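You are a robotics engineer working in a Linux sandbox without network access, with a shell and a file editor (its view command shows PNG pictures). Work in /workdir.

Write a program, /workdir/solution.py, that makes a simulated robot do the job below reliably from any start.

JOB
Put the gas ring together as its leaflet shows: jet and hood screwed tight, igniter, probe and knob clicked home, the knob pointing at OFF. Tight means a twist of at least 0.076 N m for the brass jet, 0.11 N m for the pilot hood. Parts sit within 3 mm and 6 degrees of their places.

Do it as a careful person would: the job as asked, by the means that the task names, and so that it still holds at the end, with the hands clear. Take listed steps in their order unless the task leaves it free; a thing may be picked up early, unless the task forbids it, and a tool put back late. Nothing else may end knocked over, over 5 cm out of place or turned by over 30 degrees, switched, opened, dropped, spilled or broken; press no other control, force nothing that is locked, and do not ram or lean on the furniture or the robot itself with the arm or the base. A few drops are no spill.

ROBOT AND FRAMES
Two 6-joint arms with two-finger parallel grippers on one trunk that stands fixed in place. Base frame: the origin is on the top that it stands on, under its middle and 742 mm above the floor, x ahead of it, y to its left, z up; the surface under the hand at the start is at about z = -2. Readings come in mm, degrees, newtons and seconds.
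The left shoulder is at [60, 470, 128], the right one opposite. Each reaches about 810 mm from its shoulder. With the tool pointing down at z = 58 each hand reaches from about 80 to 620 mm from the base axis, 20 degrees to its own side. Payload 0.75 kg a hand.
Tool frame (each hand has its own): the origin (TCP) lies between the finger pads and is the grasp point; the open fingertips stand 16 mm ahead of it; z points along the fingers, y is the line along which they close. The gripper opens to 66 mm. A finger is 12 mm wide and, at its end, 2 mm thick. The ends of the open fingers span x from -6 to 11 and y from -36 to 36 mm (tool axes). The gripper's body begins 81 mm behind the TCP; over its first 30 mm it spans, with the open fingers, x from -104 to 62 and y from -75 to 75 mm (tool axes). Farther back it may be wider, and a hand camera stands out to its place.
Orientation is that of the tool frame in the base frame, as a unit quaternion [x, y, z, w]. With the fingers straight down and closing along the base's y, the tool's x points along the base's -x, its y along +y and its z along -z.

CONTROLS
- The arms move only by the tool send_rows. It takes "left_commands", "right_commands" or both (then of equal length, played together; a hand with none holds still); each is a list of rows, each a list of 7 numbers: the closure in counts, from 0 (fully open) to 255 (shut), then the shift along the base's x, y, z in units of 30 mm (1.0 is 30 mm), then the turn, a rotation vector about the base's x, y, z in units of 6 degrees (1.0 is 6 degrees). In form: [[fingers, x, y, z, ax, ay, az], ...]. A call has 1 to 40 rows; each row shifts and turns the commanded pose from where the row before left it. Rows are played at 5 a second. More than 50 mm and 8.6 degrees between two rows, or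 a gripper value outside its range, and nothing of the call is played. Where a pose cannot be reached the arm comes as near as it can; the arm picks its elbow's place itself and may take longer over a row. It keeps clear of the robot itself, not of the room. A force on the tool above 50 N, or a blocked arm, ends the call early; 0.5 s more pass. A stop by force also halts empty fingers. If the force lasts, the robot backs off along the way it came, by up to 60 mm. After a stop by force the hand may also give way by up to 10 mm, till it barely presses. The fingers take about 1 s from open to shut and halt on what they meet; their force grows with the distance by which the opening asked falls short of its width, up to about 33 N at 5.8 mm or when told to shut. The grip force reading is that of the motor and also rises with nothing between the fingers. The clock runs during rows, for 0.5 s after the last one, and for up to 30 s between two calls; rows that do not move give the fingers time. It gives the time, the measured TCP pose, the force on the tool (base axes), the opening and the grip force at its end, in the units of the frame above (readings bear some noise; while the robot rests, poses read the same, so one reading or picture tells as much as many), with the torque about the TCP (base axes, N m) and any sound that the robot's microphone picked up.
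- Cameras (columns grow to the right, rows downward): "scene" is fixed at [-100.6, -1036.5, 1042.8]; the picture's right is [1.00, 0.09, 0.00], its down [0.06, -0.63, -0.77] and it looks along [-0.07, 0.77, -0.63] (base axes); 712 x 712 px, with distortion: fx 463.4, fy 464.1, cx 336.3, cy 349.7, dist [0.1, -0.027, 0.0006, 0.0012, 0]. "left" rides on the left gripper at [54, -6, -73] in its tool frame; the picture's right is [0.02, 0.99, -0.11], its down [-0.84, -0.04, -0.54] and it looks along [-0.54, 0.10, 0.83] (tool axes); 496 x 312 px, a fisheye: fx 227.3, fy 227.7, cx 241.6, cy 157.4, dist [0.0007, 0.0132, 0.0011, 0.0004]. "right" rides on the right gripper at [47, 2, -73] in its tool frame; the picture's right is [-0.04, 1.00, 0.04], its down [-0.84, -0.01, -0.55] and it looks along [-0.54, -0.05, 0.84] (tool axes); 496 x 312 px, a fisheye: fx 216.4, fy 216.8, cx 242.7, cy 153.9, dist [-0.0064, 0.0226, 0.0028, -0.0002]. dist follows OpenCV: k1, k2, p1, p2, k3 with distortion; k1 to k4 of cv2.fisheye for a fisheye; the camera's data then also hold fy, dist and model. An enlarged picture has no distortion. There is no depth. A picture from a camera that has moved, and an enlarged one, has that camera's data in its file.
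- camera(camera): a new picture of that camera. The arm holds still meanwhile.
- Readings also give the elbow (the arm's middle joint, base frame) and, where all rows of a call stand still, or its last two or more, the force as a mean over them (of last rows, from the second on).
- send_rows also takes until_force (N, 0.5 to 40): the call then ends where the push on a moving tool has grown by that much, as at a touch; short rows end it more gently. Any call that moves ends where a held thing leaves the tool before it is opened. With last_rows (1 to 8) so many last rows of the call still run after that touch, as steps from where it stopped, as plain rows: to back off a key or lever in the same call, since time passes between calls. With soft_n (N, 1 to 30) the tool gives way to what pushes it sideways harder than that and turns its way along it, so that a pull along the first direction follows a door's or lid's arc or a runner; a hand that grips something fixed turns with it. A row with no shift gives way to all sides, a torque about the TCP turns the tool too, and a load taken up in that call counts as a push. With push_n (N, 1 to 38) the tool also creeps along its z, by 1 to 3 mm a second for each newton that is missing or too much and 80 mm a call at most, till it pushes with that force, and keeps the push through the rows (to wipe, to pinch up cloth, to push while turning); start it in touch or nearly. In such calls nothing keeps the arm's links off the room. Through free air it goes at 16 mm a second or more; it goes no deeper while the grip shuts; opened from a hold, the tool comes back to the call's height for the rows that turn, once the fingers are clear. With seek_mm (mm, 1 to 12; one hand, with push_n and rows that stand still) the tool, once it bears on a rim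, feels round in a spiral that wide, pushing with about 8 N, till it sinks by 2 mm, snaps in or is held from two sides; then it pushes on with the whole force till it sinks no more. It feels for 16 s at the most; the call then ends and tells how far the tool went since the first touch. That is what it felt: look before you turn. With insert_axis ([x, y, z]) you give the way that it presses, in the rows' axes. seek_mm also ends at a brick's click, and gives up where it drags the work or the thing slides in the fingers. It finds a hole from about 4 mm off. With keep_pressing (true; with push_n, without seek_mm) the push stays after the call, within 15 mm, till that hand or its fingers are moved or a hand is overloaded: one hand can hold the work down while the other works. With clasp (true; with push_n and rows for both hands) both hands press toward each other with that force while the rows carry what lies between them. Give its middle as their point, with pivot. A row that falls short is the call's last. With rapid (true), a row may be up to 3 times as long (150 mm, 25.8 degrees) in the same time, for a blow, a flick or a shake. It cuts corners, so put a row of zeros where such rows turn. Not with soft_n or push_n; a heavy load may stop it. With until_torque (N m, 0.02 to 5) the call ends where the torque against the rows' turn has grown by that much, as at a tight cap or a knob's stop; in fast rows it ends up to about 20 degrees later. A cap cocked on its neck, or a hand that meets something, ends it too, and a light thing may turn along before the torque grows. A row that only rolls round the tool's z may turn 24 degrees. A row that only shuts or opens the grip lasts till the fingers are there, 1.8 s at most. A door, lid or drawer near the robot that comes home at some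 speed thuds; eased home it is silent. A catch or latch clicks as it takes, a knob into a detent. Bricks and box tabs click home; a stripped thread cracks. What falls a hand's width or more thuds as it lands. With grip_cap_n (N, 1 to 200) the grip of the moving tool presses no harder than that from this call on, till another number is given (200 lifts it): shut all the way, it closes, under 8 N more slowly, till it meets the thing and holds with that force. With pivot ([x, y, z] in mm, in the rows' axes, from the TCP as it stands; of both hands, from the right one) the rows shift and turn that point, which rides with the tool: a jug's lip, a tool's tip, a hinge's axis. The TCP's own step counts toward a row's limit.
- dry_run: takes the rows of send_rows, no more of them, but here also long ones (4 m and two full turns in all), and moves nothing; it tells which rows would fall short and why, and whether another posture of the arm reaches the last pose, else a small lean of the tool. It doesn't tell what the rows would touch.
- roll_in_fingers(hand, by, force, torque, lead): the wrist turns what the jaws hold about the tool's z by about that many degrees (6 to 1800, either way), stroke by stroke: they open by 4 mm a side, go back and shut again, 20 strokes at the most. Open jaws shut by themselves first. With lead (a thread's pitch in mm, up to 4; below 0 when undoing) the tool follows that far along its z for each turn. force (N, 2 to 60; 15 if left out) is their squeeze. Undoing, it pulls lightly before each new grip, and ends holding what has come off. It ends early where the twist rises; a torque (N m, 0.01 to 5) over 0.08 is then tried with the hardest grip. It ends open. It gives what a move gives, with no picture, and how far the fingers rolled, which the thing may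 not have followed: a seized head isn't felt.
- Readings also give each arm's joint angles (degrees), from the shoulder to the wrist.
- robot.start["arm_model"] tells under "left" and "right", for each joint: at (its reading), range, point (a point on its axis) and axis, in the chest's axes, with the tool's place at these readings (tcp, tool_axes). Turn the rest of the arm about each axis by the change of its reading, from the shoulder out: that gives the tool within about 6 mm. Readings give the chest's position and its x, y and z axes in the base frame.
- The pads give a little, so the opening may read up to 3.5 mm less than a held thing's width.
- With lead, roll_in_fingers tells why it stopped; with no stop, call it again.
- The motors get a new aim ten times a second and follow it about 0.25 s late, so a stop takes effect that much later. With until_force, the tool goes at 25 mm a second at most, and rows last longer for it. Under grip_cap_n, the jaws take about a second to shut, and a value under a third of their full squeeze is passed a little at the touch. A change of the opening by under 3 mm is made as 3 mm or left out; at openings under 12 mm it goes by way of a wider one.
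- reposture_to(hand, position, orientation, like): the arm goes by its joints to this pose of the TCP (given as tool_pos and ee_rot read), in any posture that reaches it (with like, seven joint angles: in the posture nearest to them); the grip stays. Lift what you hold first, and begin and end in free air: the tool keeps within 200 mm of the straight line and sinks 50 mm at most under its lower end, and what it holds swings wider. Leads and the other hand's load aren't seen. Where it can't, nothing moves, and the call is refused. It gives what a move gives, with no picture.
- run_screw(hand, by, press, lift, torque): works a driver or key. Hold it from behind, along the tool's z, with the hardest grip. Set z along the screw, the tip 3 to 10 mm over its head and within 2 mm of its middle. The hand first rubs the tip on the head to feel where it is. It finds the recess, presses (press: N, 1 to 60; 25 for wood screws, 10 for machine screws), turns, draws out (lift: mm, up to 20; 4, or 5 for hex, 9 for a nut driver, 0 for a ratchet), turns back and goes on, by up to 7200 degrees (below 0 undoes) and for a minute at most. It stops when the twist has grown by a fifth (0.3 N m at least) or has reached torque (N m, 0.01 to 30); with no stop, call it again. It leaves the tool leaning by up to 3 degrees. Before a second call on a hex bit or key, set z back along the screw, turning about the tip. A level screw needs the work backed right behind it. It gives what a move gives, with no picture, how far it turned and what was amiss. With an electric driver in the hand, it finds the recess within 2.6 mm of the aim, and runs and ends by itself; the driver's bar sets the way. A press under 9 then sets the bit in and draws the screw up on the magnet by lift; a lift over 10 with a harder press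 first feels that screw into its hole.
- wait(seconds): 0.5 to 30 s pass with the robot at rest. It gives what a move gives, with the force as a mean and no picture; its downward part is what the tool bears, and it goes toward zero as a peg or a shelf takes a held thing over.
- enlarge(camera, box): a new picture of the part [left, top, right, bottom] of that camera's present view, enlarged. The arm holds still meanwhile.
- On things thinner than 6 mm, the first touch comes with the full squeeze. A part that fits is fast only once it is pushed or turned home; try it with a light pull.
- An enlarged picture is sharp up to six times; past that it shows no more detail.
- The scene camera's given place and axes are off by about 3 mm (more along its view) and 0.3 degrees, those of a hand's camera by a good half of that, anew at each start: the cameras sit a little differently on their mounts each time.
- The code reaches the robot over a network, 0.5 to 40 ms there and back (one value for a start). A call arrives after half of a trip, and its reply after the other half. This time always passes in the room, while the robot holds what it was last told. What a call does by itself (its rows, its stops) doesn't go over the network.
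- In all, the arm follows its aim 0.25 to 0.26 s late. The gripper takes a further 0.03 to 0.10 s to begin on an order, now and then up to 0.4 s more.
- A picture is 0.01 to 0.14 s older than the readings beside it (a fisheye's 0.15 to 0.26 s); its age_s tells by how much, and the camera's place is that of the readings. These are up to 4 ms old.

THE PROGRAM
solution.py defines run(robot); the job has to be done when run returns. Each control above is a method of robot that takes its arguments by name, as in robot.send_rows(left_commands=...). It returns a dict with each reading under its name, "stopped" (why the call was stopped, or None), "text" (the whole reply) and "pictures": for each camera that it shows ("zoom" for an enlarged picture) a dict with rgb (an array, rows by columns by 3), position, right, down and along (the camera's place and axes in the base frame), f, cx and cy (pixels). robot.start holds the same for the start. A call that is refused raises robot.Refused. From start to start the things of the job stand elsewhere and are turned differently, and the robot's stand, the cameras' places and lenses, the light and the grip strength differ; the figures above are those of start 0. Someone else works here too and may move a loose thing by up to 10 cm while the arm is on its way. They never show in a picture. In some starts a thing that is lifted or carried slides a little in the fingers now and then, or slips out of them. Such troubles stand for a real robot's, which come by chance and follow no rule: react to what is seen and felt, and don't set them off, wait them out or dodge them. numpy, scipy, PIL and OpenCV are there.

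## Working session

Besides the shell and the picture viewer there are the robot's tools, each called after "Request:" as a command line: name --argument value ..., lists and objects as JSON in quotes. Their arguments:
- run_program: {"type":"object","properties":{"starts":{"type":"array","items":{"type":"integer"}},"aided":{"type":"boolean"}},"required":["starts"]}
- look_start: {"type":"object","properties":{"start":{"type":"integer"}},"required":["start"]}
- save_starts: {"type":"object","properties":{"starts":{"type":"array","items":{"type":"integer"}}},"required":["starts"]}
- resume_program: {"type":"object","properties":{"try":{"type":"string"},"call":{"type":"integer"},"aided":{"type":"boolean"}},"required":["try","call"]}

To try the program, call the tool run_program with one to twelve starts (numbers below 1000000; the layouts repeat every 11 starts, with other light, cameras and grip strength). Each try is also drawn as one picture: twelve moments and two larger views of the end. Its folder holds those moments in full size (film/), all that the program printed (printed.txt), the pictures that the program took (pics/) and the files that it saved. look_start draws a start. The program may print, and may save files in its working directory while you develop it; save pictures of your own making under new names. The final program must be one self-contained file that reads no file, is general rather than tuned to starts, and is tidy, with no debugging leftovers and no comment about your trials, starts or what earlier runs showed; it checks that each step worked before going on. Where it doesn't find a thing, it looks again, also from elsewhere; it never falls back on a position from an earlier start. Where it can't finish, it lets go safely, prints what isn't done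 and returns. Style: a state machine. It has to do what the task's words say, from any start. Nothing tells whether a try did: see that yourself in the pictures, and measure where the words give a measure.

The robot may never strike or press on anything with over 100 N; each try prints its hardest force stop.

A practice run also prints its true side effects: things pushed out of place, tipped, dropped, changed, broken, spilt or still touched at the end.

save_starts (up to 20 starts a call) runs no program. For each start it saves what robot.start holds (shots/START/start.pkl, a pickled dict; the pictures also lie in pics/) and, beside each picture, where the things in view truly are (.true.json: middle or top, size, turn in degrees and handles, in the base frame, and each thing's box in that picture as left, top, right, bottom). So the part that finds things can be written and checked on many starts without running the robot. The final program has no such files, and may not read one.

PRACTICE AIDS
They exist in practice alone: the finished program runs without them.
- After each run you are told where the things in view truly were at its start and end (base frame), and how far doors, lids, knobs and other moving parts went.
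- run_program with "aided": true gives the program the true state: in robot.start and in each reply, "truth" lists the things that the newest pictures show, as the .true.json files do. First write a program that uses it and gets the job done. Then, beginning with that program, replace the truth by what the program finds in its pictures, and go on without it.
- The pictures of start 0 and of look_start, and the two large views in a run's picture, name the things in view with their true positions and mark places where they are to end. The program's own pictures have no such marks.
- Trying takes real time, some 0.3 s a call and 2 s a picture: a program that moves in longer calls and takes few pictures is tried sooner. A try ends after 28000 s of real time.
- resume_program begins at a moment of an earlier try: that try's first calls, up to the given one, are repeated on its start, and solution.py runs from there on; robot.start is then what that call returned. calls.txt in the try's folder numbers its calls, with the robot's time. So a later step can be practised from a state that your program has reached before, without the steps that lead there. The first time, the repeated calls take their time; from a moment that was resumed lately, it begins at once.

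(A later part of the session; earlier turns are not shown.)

```bash
cd /workdir && cat src/b_models.py
```

```text
# ------------------------------------------------------------------ shapes

def circle(radius, z, n, centre=(0, 0)):
    a = np.arange(n) * 2 * np.pi / n
    return np.c_[centre[0] + radius * np.cos(a), centre[1] + radius * np.sin(a), z + 0 * a]


def rectangle(a, b, z):
    return np.array([[a, b, z], [-a, b, z], [-a, -b, z], [a, -b, z]], float)


def box(xs, ys, zs):
    return np.array(list(itertools.product(xs, ys, zs)), float)


class Shape:
    """A rigid thing: samples of its edges and round outlines, and its convex solids."""

    def __init__(self, *hulls):
        self.edges = np.zeros((0, 6))  # point, direction
        self.limbs = np.zeros((0, 9))  # centre, axis, radius, taper, side
        self.hulls = list(hulls)

    def line(self, a, b, n):
        step = np.subtract(b, a)
        t = (np.arange(n)[:, None] + 0.7) / (n + 0.4)
        self.edges = np.vstack([self.edges, np.c_[a + t * step, 0 * t + step / norm(step)]])

    def loop(self, corners, n):
        for a, b in zip(corners, np.roll(corners, -1, 0)):
            self.line(a, b, n)

    def ring(self, radius, z, n, centre=(0, 0)):
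        self.edges = np.vstack([self.edges, np.c_[circle(radius, z, n, centre), np.cross(UP, circle(1, 0, n))]])

    def rod(self, a, b, r0, r1, n):
        step = np.subtract(b, a)
        for t, side in itertools.product((np.arange(n) + 0.5) / max(n, 1), (-1, 1)):
            limb = [*(a + t * step), *(step / norm(step)), r0 + t * (r1 - r0), (r1 - r0) / norm(step), side]
            self.limbs = np.vstack([self.limbs, limb])

    def lathe(self, profile, n, centre=(0, 0)):
        for radius, z in profile:
            self.ring(radius, z, n, centre)
        for (r0, z0), (r1, z1) in zip(profile, profile[1:]):
            self.rod((*centre, z0), (*centre, z1), r0, r1, int((z1 - z0) / 2.6))
        self.hulls.append(np.vstack([circle(radius, z, 20, centre) for radius, z in profile]))

    def prism(self, low, high, n, m):
        self.loop(low, n)
        self.loop(high, n)
        for a, b in zip(low, high):
            self.line(a, b, m)
        self.hulls.append(np.vstack([low, high]))

    def join(self, other, T):
        """Add another shape, carried (and perhaps scaled) by T."""
        scale = norm(T[:3, 0])
        R = T[:3, :3].T / scale
        e, m = other.edges, other.limbs
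        self.edges = np.vstack([self.edges, np.c_[apply(T, e[:, :3]), e[:, 3:] @ R]])
        self.limbs = np.vstack([self.limbs, np.c_[apply(T, m[:, :3]), m[:, 3:6] @ R, m[:, 6] * scale, m[:, 7:]]])
        self.hulls += [apply(T, hull) for hull in other.hulls]
        return self

    def scaled(self, scale):
        return Shape().join(self, np.diag([scale, scale, scale, 1]))

    @cached_property
    def planes(self):
        return [np.unique(np.round(ConvexHull(hull).equations, 5), axis=0) for hull in self.hulls]

    @cached_property
    def corners(self):
        return np.vstack(self.hulls)

    @cached_property
    def middle(self):
        return (self.corners.min(0) + self.corners.max(0)) / 2

    @cached_property
    def radius(self):
        return norm(self.corners - self.middle, axis=1).max()

    def skin(self, spacing):
        """Points on the surface, about that far apart."""
        points = [self.corners]
        for hull in self.hulls:
            for triangle in hull[ConvexHull(hull).simplices]:
                n = int(2 * np.ptp(triangle, axis=0).max() / spacing) + 1
                points.append(np.array([(i, j, n - i - j) for i in range(n + 1) for j in range(n + 1 - i)]) @ triangle / n)
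        points = np.vstack(points)
        return points[np.unique(np.round(points / spacing), axis=0, return_index=True)[1]]

    def outline(self, eye):
        """Points and directions of all edges as seen from the eye, and which of them exist."""
        centre, axis, radius, taper, side = np.split(self.limbs, [3, 6, 7, 8], axis=1)
        height = ((eye - centre) * axis).sum(1, keepdims=True)
        out = eye - centre - height * axis
        distance = norm(out, axis=1, keepdims=True) + 1e-9
        c = np.clip((radius + taper * height) / distance, -1, 1)
        normal = (c * out + side * np.sqrt(1 - c * c) * np.cross(axis, out)) / distance
        return (np.vstack([self.edges[:, :3], centre + radius * normal]),
                np.vstack([self.edges[:, 3:], axis + taper * normal]),
                np.r_[np.ones(len(self.edges), bool), abs(c[:, 0]) < 0.9])

    def holds(self, points, grow):
        return np.any([(points @ planes[:, :3].T + planes[:, 3] < grow).all(1) for planes in self.planes], axis=0)

    def hides(self, eye, points, grow):
        hidden = np.zeros(len(points), bool)
        for planes in self.planes:
            slope = (points - eye) @ planes[:, :3].T + 1e-9
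            t = (grow - planes[:, :3] @ eye - planes[:, 3]) / slope
            hidden |= np.where(slope < 0, t, 0).max(1, initial=0) < np.where(slope > 0, t, 1).min(1, initial=1)
        return hidden


# The gas ring at its nominal size.  Each thing's origin is the middle of its
# foot; the body's is on the burner's axis, with x toward the knob.
DECK = 32.0
BUSH = 21.97
SPINDLE = (128.07, -18.71)
PEG = 38.45
SOCKETS = [rz(a) @ shift(100, 0, DECK) for a in (45, 135, 225, 315)]


def body_shape():
    s = Shape()
    s.lathe([(40.25, 0), (40.25, 3.6), (38.37, 5.7)], 48)
    s.prism(rectangle(11.96, 11.96, 5.7), rectangle(11.96, 11.96, 13.13), 6, 1)
    s.loop(rectangle(10.82, 10.82, 14.78), 6)
    s.hulls.append(np.vstack([rectangle(11.96, 11.96, 13.13), rectangle(10.82, 10.82, 14.78)]))
    s.lathe([(3.58, 14.78), (3.58, 21.5), (2.6, 22.27)], 8)
    for x in (-BUSH, BUSH):
        s.lathe([(6.71, 5.7), (6.71, 14.96)], 20, (x, -BUSH))
        s.ring(4.29, 14.96, 10, (x, -BUSH))
    for socket in shift(z=-DECK) @ SOCKETS:
        s.prism(apply(socket, rectangle(11.65, 8.85, 0)), apply(socket, rectangle(11.65, 8.85, 16.75)), 7, 5)
    s.lathe([(13.03, 0), (13.03, 3.64)], 32, SPINDLE)
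    s.lathe([(3.68, 3.64), (3.68, 14.5), (2.58, 15.55)], 8, SPINDLE)
    for x in (-1.43, 1.43):
        s.line((SPINDLE[0] + x, 0.46, 0), (SPINDLE[0] + x, 21.84, 0), 8)
    rim = rectangle(126.15, 93.4, -4.5) + (32.65, 0, 0)
    for a, b in zip(rim, np.roll(rim, -1, 0)):
        s.rod(a, b, 4.5, 4.5, 14)
    s.hulls.append(np.vstack([rim + 4.49 * UP, box((-98, 163.3), (-97.9, 97.9), (-4.5, -DECK))]))
    return Shape().join(s, shift(z=DECK))


def turned_shape(*profile):
    s = Shape()
    s.lathe(profile, 32)
    return s


def knob_mark():
    s = Shape()
    for y in (-1.45, 1.45):
        s.line((4, y, 21.85), (15.8, y, 21.85), 10)
    return s


def head_holes():
    s = Shape()
    for centre in circle(8.1, 0, 12)[:, :2]:
        s.ring(0.88, 18.05, 6, centre)
    return s


def pin_shape():
    s = Shape()
    s.lathe([(3.0, 0), (3.0, 6.43)], 12)
    s.lathe([(5.8, 6.43), (5.8, 38.1), (3.8, 42.2)], 20)
    s.lathe([(1.88, 42.2), (1.14, 53.5)], 8)
    return s


def collar_shape():
    s = Shape()
    s.prism(rectangle(16.82, 16.82, 0), rectangle(16.82, 16.82, 37.2), 10, 8)
    s.loop(rectangle(13.67, 13.67, 37.2), 8)
    return s


def dish_shape():
    s = Shape()
    for radius, z, n in ((77.43, 22.4, 90), (74.58, 22.4, 90), (43.89, 9.53, 60), (40.96, 9.53, 60)):
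        s.ring(radius, z, n)
    wall = box((74.8, 77.4), (0,), (1, 22.3))
    floor = np.array([(41.5, 0, 0), (41.5, 0, 6), (75, 0, 10), (75, 0, 1)])
    for section, a in itertools.product((wall, floor), range(0, 360, 20)):
        s.hulls.append(np.vstack(apply(rz([a, a + 20]), section)))
    return s


def cross_shape():
    s = Shape(box((-12, 12), (-12, 12), (0, 5.8)))
    for T in rz([0, 90, 180, 270]):
        s.lathe([(12.6, 8.9), (12.6, 16.74)], 20, PEG * T[:2, 0])
        s.lathe([(7.37, 16.74), (7.37, 23.67), (6.09, 25.26)], 16, PEG * T[:2, 0])
        s.hulls.append(apply(T, box((16, 28), (-6, 6), (6, 16.3))))
        for y, z in itertools.product((-6, 6), (6, 16.3)):
            s.line(*apply(T, [(16.5, y, z), (27, y, z)]), 3)
    s.lathe([(17.6, 5.8), (17.6, 15.0), (15.2, 17.2)], 32)
    s.lathe([(8.3, 17.2), (8.3, 36.3)], 16)
    s.lathe([(2.7, 36.3), (2.7, 41.6), (1.77, 42.6)], 8)
    return s


def support_shape():
    s = Shape(box((-7.45, 7.45), (-4.54, 4.54), (0, 72.7)))
    for corner in rectangle(7.45, 4.54, 0):
        s.line(corner + 2 * UP, corner + 72.7 * UP, 18)
    side = np.array([(7.45, 0, 72.7), (7.45, 0, 83.5), (3.95, 0, 87), (-48.7, 0, 87), (-48.7, 0, 81.1), (-7.45, 0, 72.7)])
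    faces = [side + (0, y, 0) for y in (-4.54, 4.54)]
    for k, n in enumerate((3, 1, 12, 2, 10)):
        for face in faces:
            s.line(face[k], face[k + 1], n)
        s.line(faces[0][k], faces[1][k], 3 if k else 0)
    s.hulls.append(np.vstack(faces))
    return s


FINGER = np.vstack([box((-6, 11), (0, 2.5), (16,)), box((-11, 15), (0, 10), (0,)),
                    box((-27, 30), (0, 29), (-45,)), box((-20, 20), (0, 32), (-69,))])
PALM = Shape(box((-18, 20), (-78, 78), (-69, -95)), box((-118, -35), (-26, 26), (-92, -137)),
             box((-36, 30), (-30, 30), (-95, -230)), box((20, 70), (-22, 22), (-60, -100)))


def finger_shape(opening):
    return Shape(*[(FINGER + (0, opening / 2, 0)) * (1, side, 1) for side in (-1, 1)])


@cache
def hand_skin(opening):
    """Points on the hand, set forward by a margin."""
    return np.vstack([finger_shape(opening).skin(5) + UP, PALM.skin(11) + 6 * UP])


# ---------------------------------------------------------- kinds of parts

PAD = np.array([0.0, 0.0, 10.0])  # where the fingertips hold a part (tool frame)
TILTS = range(-50, 51, 10)


def pinch(point, heading, tilt):
    """The tool's pose on a part; a tilt above 0 lifts the camera's side."""
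    return shift(*point) @ rz(heading) @ ry(tilt) @ DOWN @ shift(*-PAD)


def tip_drop(tilt):
    """How high the pads must be for the fingertips to clear the surface."""
    return 2 + np.max(apply(ry(tilt), FINGER[:4] - PAD)[:, 2])


def lying_grasps(z, heading, width, depth):
    """Grasps of a part that lies on its side; a corner of the fingertips goes that far past its axis."""
    grasps = []
    for tilt in (-140, -130, -90, -50, -40, 40, 50, 90, 130, 140):
        grasp, side = pinch((0, 0, z), 0, tilt), -np.sign(tilt)
        excess = np.max(side * apply(grasp, FINGER[:4])[:, 0]) - depth
        grasps.append((rz(heading) @ shift(-side * max(excess, 0)) @ grasp, width, 4))
    return grasps


def round_grasps(width, height, least=0.0, headings=(0,)):
    """Grasps across a low part, from above, from below and from the side: (pose, width, cost)."""
    grasps = []
    for heading, tilt in itertools.product(headings, TILTS):
        z = max(least, tip_drop(tilt))
        grasps.append((pinch((0, 0, z), heading, tilt), width, 0))
        grasps.append((pinch((0, 0, height - z), heading, tilt + 180), width, 1))
    return grasps + [grasp for heading in headings for grasp in lying_grasps(0.7 * height, heading, width, width / 2 - 2)]


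def pin_grasps():
    upright = [(pinch((0, 0, z), 0, tilt), 11.6, cost) for tilt in TILTS for z, cost in ((22, 0), (30, 0.5))]
    return upright + lying_grasps(27, 0, 11.6, 4.4)


def support_grasps():
    grasps = [(pinch((-1, 0, 70), heading, tilt), 9.1, 0) for heading in (0, 180) for tilt in TILTS]
    return grasps + lying_grasps(46, 90, 14.9, 3.3) + lying_grasps(46, 270, 14.9, 3.3)


# Ranges of log(red / green), log(blue / green) and log(green), less those of the table.
TABLE = (-0.09, -0.08, -1.2), (0.075, 0.075, 0.8)
CREAM = (0.15, -0.42, -0.8), (0.68, 0.1, 2)  # the body's enamel and the wooden rack
BRASS = (0.1, -2, -0.7), (0.75, -0.2, 2)
COPPER = (0.5, -2, -1.6), (2, -0.12, 0.4)
RED = (0.65, -0.6, -2), (3, 0.6, 1)


def grey(darkest, brightest):
    return (0.06, -0.16, darkest), (0.45, 0.4, brightest)


class Kind:
    """A sort of part.

    opening: of the jaws on the way to it.  depth: how far it slides on after
    the first touch.  hover: the height over its seat from which it is let down.
    proud: how high it may stand before it is fastened.  folds: its symmetry
    about z.  rests: the ways it can lie.  marks: fine edges, tried at each spin.
    """

    def __init__(self, scale, name, shape, colour, grasps, opening, depth, hover,
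                 proud=0, folds=24, rests=(0, 180, 90), marks=Shape(), spins=(0,)):
        self.name, self.colour, self.opening = name, colour, opening
        self.shape = shape.scaled(scale)
        self.marked = shape.scaled(scale).join(marks.scaled(scale), WORLD)
        self.depth, self.hover, self.proud = depth * scale, hover * scale, proud * scale
        self.turns, self.spins = rz(np.arange(folds) * 360 / folds), rz(spins)
        self.grasps, self.widths, self.costs = (np.array(column, float) for column in zip(*grasps))
        self.grasps[:, :3, 3] += (scale - 1) * apply(self.grasps, [PAD])[:, 0]
        self.widths *= scale
        self.rests = [shift(z=-apply(R, self.shape.corners)[:, 2].min()) @ R for R in rx(rests)]
        self.skin = self.shape.skin(6)
        core = np.vstack([0.4 * hull.mean(0) + 0.6 * hull for hull in self.shape.hulls if np.ptp(hull[:, 0]) > 8 * scale])
        self.core = core[np.linspace(0, len(core) - 1, 14).astype(int)]

    @property
    def round(self):
        return len(self.turns) > 4

    def attitudes(self, rest, step=10):
        """The headings of a way of lying that give different outlines."""
        span = 360 if abs(rest[2, 2]) < 0.9 else 1 if self.round or len(self.spins) > 1 else 360 // len(self.turns)
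        return rz(range(0, span, step)) @ shift(*-apply(rest, [self.shape.middle])[0, :2]) @ rest

    def nearest(self, pose, other):
        """Of the poses that look like pose, the one that is turned least from the other."""
        alike = pose @ self.turns
        return alike[(alike[:, :3, 0] @ other[:3, 0]).argmax()]


def make_kinds(scale):
    kind = partial(Kind, scale)
    pin = dict(shape=pin_shape(), grasps=pin_grasps(), opening=32, depth=7.4, hover=22, proud=2.5, rests=(0, 90))
    kinds = [
        kind("jet", turned_shape((8.8, 0), (8.8, 12.7), (6.14, 15.1)), BRASS, round_grasps(17.6, 15.1, 9.5),
             opening=36, depth=7.5, hover=22, proud=4.5),
        kind("igniter", colour=grey(-0.1, 2), **pin),
        kind("probe", colour=COPPER, **pin),
        kind("collar", collar_shape(), ((0.02, -0.16, -3), (0.45, 0.4, 0.7)), round_grasps(33.6, 37.2, 30),
             opening=52, depth=9.1, hover=66, folds=4),
        kind("dish", dish_shape(), grey(-3, 0.4), [(pinch((0, y, 19.5), 0, t), 2.9, 0) for y in (-76, 76) for t in (-10, 0, 10)],
             opening=18, depth=5.7, hover=76, rests=(0,)),
        kind("cross", cross_shape(), ((0.09, -2, -1), (0.6, 0.4, 0.7)),
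             [(pinch((0, 0, 26 + abs(t) / 12), 45, t), 16.6, 0) for t in TILTS],
             opening=32, depth=5.8, hover=30, folds=4, rests=(0,)),
        kind("head", turned_shape((14.15, 0), (14.15, 14.7), (12.23, 17.8)), grey(-0.9, 0.6), round_grasps(28.2, 17.8, 9),
             opening=44, depth=8.5, hover=23, marks=head_holes(), spins=range(-15, 15, 5)),
        kind("hood", turned_shape((11.05, 0), (11.05, 11.15), (8.42, 13.8)), grey(-0.3, 2), round_grasps(22.1, 13.8, 8.7),
             opening=38, depth=6.3, hover=21, proud=3.6),
        kind("support", support_shape(), grey(-3, 0.05), support_grasps(),
             opening=28, depth=16.7, hover=31, folds=1, rests=(0, 90, -90)),
        kind("knob", turned_shape((17.7, 0), (16.28, 19.6)), RED, round_grasps(34.2, 21, 11, range(0, 360, 15)),
             opening=52, depth=11.9, hover=26, proud=7, folds=1, marks=knob_mark(), spins=range(0, 360, 3)),
    ]
    return {kind.name: kind for kind in kinds}
```

```bash
cd /workdir && cat src/f_scene.py src/g_route.py
```

```text
# --------------------------------------------------------------- the scene

# A step of the leaflet: the part, the part that carries it, and its seat on that one.
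Step = namedtuple("Step", "name base seat")
STEPS = [
    Step("jet", "body", shift(z=DECK + 14.78)),
    Step("igniter", "body", shift(-BUSH, -BUSH, DECK + 7.6)),
    Step("probe", "body", shift(BUSH, -BUSH, DECK + 7.6)),
    Step("collar", "body", shift(z=DECK + 5.7)),
    Step("dish", "body", shift(z=DECK)),
    Step("cross", "collar", shift(z=31.4)),
    *[Step("head", "cross", shift(*peg)) for peg in circle(PEG, 16.74, 4)],
    Step("hood", "cross", shift(z=36.3)),
    *[Step("support", "body", socket) for socket in SOCKETS],
    Step("knob", "body", shift(*SPINDLE, DECK + 3.64) @ rz(90)),
]
Misfit = namedtuple("Misfit", "aside high tilt_deg turn_deg")
LARGEST_FIRST = ("dish", "cross", "collar", "support", "knob", "probe", "igniter", "head", "hood", "jet")
RACKED = {"support": 7.3, "igniter": 8.8, "probe": 8.8}  # how high their feet stand in the rack
FOUND = 0.45  # the least score of a part that counts as seen


def post(centre, radius, height):
    return np.vstack([circle(radius, 0, 16, centre), circle(radius, height, 16, centre)])


# The robot's own camera mast, shoulders and foot plates.
FIXTURES = [post((0, 0), 24, 900), post((0, 0), 46, 40),
            *[post((60, y), 72, 170) for y in (-470, 470)],
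            *[box((-200, 165), (y - 108, y + 108), (0, 24)) for y in (-470, 470)]]


def grounds_at(height):
    """The colours round a part that lies that high: table, rack or body, dish."""
    return [colour for colour, lowest in ((TABLE, -np.inf), (CREAM, 4), (grey(-3, 0), DECK + 4)) if height > lowest]


class Part:
    """A loose part: where it lies, how well it was seen, and which grasps of each arm have failed on it."""

    def __init__(self, kind, pose, score=1.0):
        self.kind, self.pose, self.score = kind, pose, score
        self.seat = None  # the step in whose seat it has been left
        self.penalties = np.zeros((2, len(kind.grasps)))

    @property
    def middle(self):
        return apply(self.pose, [self.kind.shape.middle])[0]

    @property
    def bottom(self):
        return apply(self.pose, self.kind.shape.corners)[:, 2].min()


class Scene:
    """The body, the parts that are mounted on it, the loose parts and a chart of all else."""

    def __init__(self):
        self.body = None
        self.mounted = {}  # index of a step: pose of its part on the part that carries it
        self.loose = []
        self.chart = Terrain.uncharted()
        self.set_scale(1.0)

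    def set_scale(self, scale):
        self.scale, self.kinds, self.body_shape = scale, make_kinds(scale), body_shape().scaled(scale)
        self.rebuild()

    def rebuild(self):
        self.assembly = self.body_shape.scaled(1)
        for shape, pose in map(self.piece, self.mounted):
            self.assembly.join(shape, inv(self.body) @ pose)

    @property
    def table(self):
        return self.body[2, 3]

    @property
    def centre(self):
        return apply(self.body, [self.body_shape.middle])[0]

    @property
    def todo(self):
        return [i for i in range(len(STEPS)) if i not in self.mounted]

    def base_of(self, i):
        """The step whose part carries that of step i; None stands for the body."""
        return next((k for k in self.mounted if STEPS[k].name == STEPS[i].base), None)

    def piece(self, i):
        """The shape and pose of a mounted part or of the body."""
        if i is None:
            return self.body_shape, self.body
        return self.kinds[STEPS[i].name].shape, self.piece(self.base_of(i))[1] @ self.mounted[i]

    def put(self, i, pose):
        """Note where a mounted part or the body is; what it carries goes along."""
        if i is None:
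            self.body = level(pose)
        else:
            self.mounted[i] = inv(self.piece(self.base_of(i))[1]) @ level(pose)
            self.rebuild()

    def seat_of(self, i):
        seat = STEPS[i].seat.copy()
        seat[:3, 3] *= self.scale
        return self.piece(self.base_of(i))[1] @ seat

    def misfit(self, i, pose):
        """How a pose differs from the seat of step i."""
        kind = self.kinds[STEPS[i].name]
        error = log(inv(kind.nearest(self.seat_of(i), pose)) @ pose)
        return Misfit(norm(error[:2]), error[2], norm(error[3:5]) / DEG, 0.0 if kind.round else error[5] / DEG)

    def parts(self, name):
        return [part for part in self.loose if part.kind.name == name]

    def lacking(self, name):
        return sum(STEPS[i].name == name for i in self.todo) - len(self.parts(name))

    def screens(self, without=None):
        return [(self.assembly, self.body)] + [(p.kind.shape, p.pose) for p in self.loose if p is not without]

    def hulls(self, without=None):
        return [apply(pose, hull) for shape, pose in self.screens(without) for hull in shape.hulls]

    def terrain(self, without=None):
        if self.body is None:
            return Terrain(self.chart, FIXTURES)
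        floor = self.table if without is None else min(self.table, without.bottom)
        return Terrain(self.chart + floor, [hull + floor * UP for hull in FIXTURES] + self.hulls(without))

    def find(self, name, pictures, patches, rest, height):
        """Add the lacking parts of one name that lie in one way at one height."""
        kind = self.kinds[name]
        if self.lacking(name) <= 0:
            return
        for score, pose in detect(kind, pictures, patches + height * self.scale * UP, kind.attitudes(rest),
                                  grounds_at(height), self.screens(), 10 + 6 * self.lacking(name)):
            core = apply(pose, kind.core)
            taken = any(shape.holds(apply(inv(T), core), 1).mean() > 0.2 for shape, T in self.screens())
            if not taken and score > .38: print("   found", name, round(score, 2), log(pose)[[0, 1, 2, 5]], "OK" if score > FOUND and self.lacking(name) > 0 else "")  #DBG
            if score > FOUND and not taken and self.lacking(name) > 0:
                self.loose.append(Part(kind, pose, score))

    def review(self, pictures):
        """Forget the loose parts that the pictures show not to be at their places."""
        for part in [part for part in self.loose if part.seat is None]:
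            views = best_pictures(pictures, apply(part.pose, part.kind.shape.corners), 3)
            scores, _ = confirm(part.kind, part.pose, views, grounds_at(part.bottom - self.table), self.screens(part))
            print("   review", part.kind.name, round(part.score, 2), np.array(scores)) if scores else 0  #DBG
            if len(scores) > 1:
                part.score = np.mean(sorted(scores)[-2:])
        self.loose = [part for part in self.loose if part.score > FOUND]

    def take_stock(self, pictures):
        """Look for the parts that are not accounted for: first as they usually lie, then in any way."""
        patches = box(range(12, 700, 48), range(-660, 720, 48), (self.table,))
        bare = [all(p.share(TABLE, patch + 1.2 * PATCH) > 0.985 for p in best_pictures(pictures, patch + PATCH[::35], 2))
                for patch in patches]
        patches = patches[~np.array(bare)]
        for name in LARGEST_FIRST:
            self.find(name, pictures, patches, WORLD, RACKED.get(name, 0))
        on_body = patches[self.body_shape.holds(apply(inv(self.body), patches), 24)]
        for where, height in ((patches, 0), (patches, RACKED["support"]), (on_body, DECK), (on_body, DECK + 7)):
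            for name in LARGEST_FIRST:
                for rest in self.kinds[name].rests:
                    self.find(name, pictures, where, rest, height)

    def draw_chart(self, pictures):
        racked = [part.pose[:3, 3] + circle(45, 0, 12) for part in self.loose if part.kind.name in RACKED]
        self.chart = Terrain.carve(pictures, self.table, self.hulls(), racked)
# ------------------------------------------------------------------ routes

TWISTS = {"jet": 0.076, "hood": 0.11}  # N m
CLICKS = ("igniter", "probe", "knob")
RELAY = 5.0  # the cost of putting a part down for a new grasp

# One pick and place: the arm, its grasp (index and pose on the part), where the
# part goes, the step whose seat that is (None on the table), and whether it stays there.
Move = namedtuple("Move", "cost side style intent target seat final")


def square(kind, grasps):
    """Whether grasps are near enough to the part's axis for fastening it."""
    limit = 3.5 if kind.name in TWISTS else 22 if kind.name in CLICKS else 180
    return angle_deg(grasps[..., :3, 2], -UP) <= limit


class Router:
    """Finds how a part can get to a seat, by way of stops where one grasp does not do."""

    def __init__(self, scene, arms, part):
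        self.scene, self.arms, self.part, self.kind = scene, arms, part, part.kind
        self.terrain = scene.terrain(part)

    def holds(self, pose, wound=False):
        """For each arm and grasp: the cost of holding the part at a pose, and the best of its symmetric turns.

        With wound, that is one which leaves the wrist a long clockwise stroke.
        """
        kind = self.kind
        tools = pose @ kind.turns[:, None] @ kind.grasps
        costs = np.array([hold_costs(arm, tools, kind.opening, kind.hover, self.terrain) for arm in self.arms])
        rolls = np.array([arm.joints(tools)[..., 5] for arm in self.arms])
        return costs.min(1) + kind.costs / 2, (costs + wound * rolls).argmin(1)

    def free_spots(self):
        """Places on the table with room: two that both arms reach well, and one near the part."""
        bare = self.terrain.maps[0].reshape(Terrain.SIZE) < self.scene.table + 1
        spots = box(range(120, 520, 10), range(-520, 521, 10), [self.scene.table])
        room = cv2.distanceTransform(bare.astype(np.uint8), cv2.DIST_L2, 5)[tuple(Terrain.cells(spots).T)] * Terrain.CELL
        room -= max(self.kind.opening / 2, norm(self.kind.shape.corners[:, :2], axis=1).max())
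        reaches = np.array([norm(spots[:, :2] - arm.shoulder[:2], axis=1) for arm in self.arms])
        shared = np.maximum(reaches.max(0) - 530, 0) / 3
        near = norm(spots - self.part.middle, axis=1) / 20 + abs(reaches.min(0) - 380) / 10
        found = []
        for burden in (shared, shared, near):
            k = np.where(room > 10, np.minimum(room, 40) - burden, -np.inf).argmax()
            found += [spots[k]] * bool(room[k] > 10)
            room[norm(spots - spots[k], axis=1) < 60] = 0
        return found

    def stops(self, step):
        """Where the part can be left for a new grasp: (pose, seat, cost)."""
        scene, kind = self.scene, self.kind
        seats = [i for i in scene.todo if STEPS[i].name == kind.name and (i == step or kind.name == "support")]
        stops = [(scene.seat_of(i), i, RELAY) for i in seats]
        rests = [(WORLD, RELAY + 1)] * (kind.name != "support")
        if self.part.pose[2, 2] < 0.7:
            rests += [(rest, RELAY + 3) for rest in kind.rests if abs(rest[2, 2]) < 0.5]
        for spot, (rest, cost) in itertools.product(self.free_spots(), rests):
            headings = rz(range(0, 360, 90)) if kind.name == "knob" and rest is WORLD else kind.attitudes(rest, 45)
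            stops += [(shift(*spot) @ heading, None, cost) for heading in headings]
        return stops

    def hardest_seat(self):
        """Of like seats, the one to fill first, so that the others can serve as stops."""
        take = self.holds(self.part.pose)[0]
        seats = {i: self.scene.seat_of(i) for i in self.scene.todo if STEPS[i].name == self.kind.name}
        return max(seats, key=lambda i: ((take + self.holds(seats[i])[0]).min(), norm(seats[i][:3, 3] - self.part.middle)))

    def next_move(self, step, held=None, set_down=False):
        """The first move of the cheapest route.  held is the move whose grasp is already taken, if any."""
        kind, seat = self.kind, self.scene.seat_of(step)
        take, turns = self.holds(self.part.pose, self.part.seat == step and kind.name in TWISTS)
        take = take + self.part.penalties
        if held:
            take[:] = np.inf
            take[held.side, held.style] = 0
        finish = np.where(square(kind, kind.grasps), self.holds(seat)[0], np.inf)
        options = [] if set_down else [(take + finish, seat, step, True)]
        if set_down or (take + finish).min() > RELAY + 2:
            stops = self.stops(step)
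            leave = np.array([self.holds(pose)[0] for pose, _, _ in stops])
            fees = np.array([fee for _, _, fee in stops])
            ends = finish
            for _ in range(3):
                onward = leave + (fees + np.minimum((leave + ends).min((1, 2)), 99 if set_down else np.inf))[:, None, None]
                ends = np.minimum(finish, onward.min(0))
            options += [(take + costs, pose, index, False) for costs, (pose, index, _) in zip(onward, stops)
                        if index is None or not set_down]
        best = min(options, key=lambda option: option[0].min(), default=None)
        if best is None or np.isinf(best[0].min()):
            return None
        side, style = np.unravel_index(best[0].argmin(), take.shape)
        intent = held.intent if held else kind.turns[turns[side, style]] @ kind.grasps[style]
        return Move(best[0].min(), side, style, intent, *best[1:])
```

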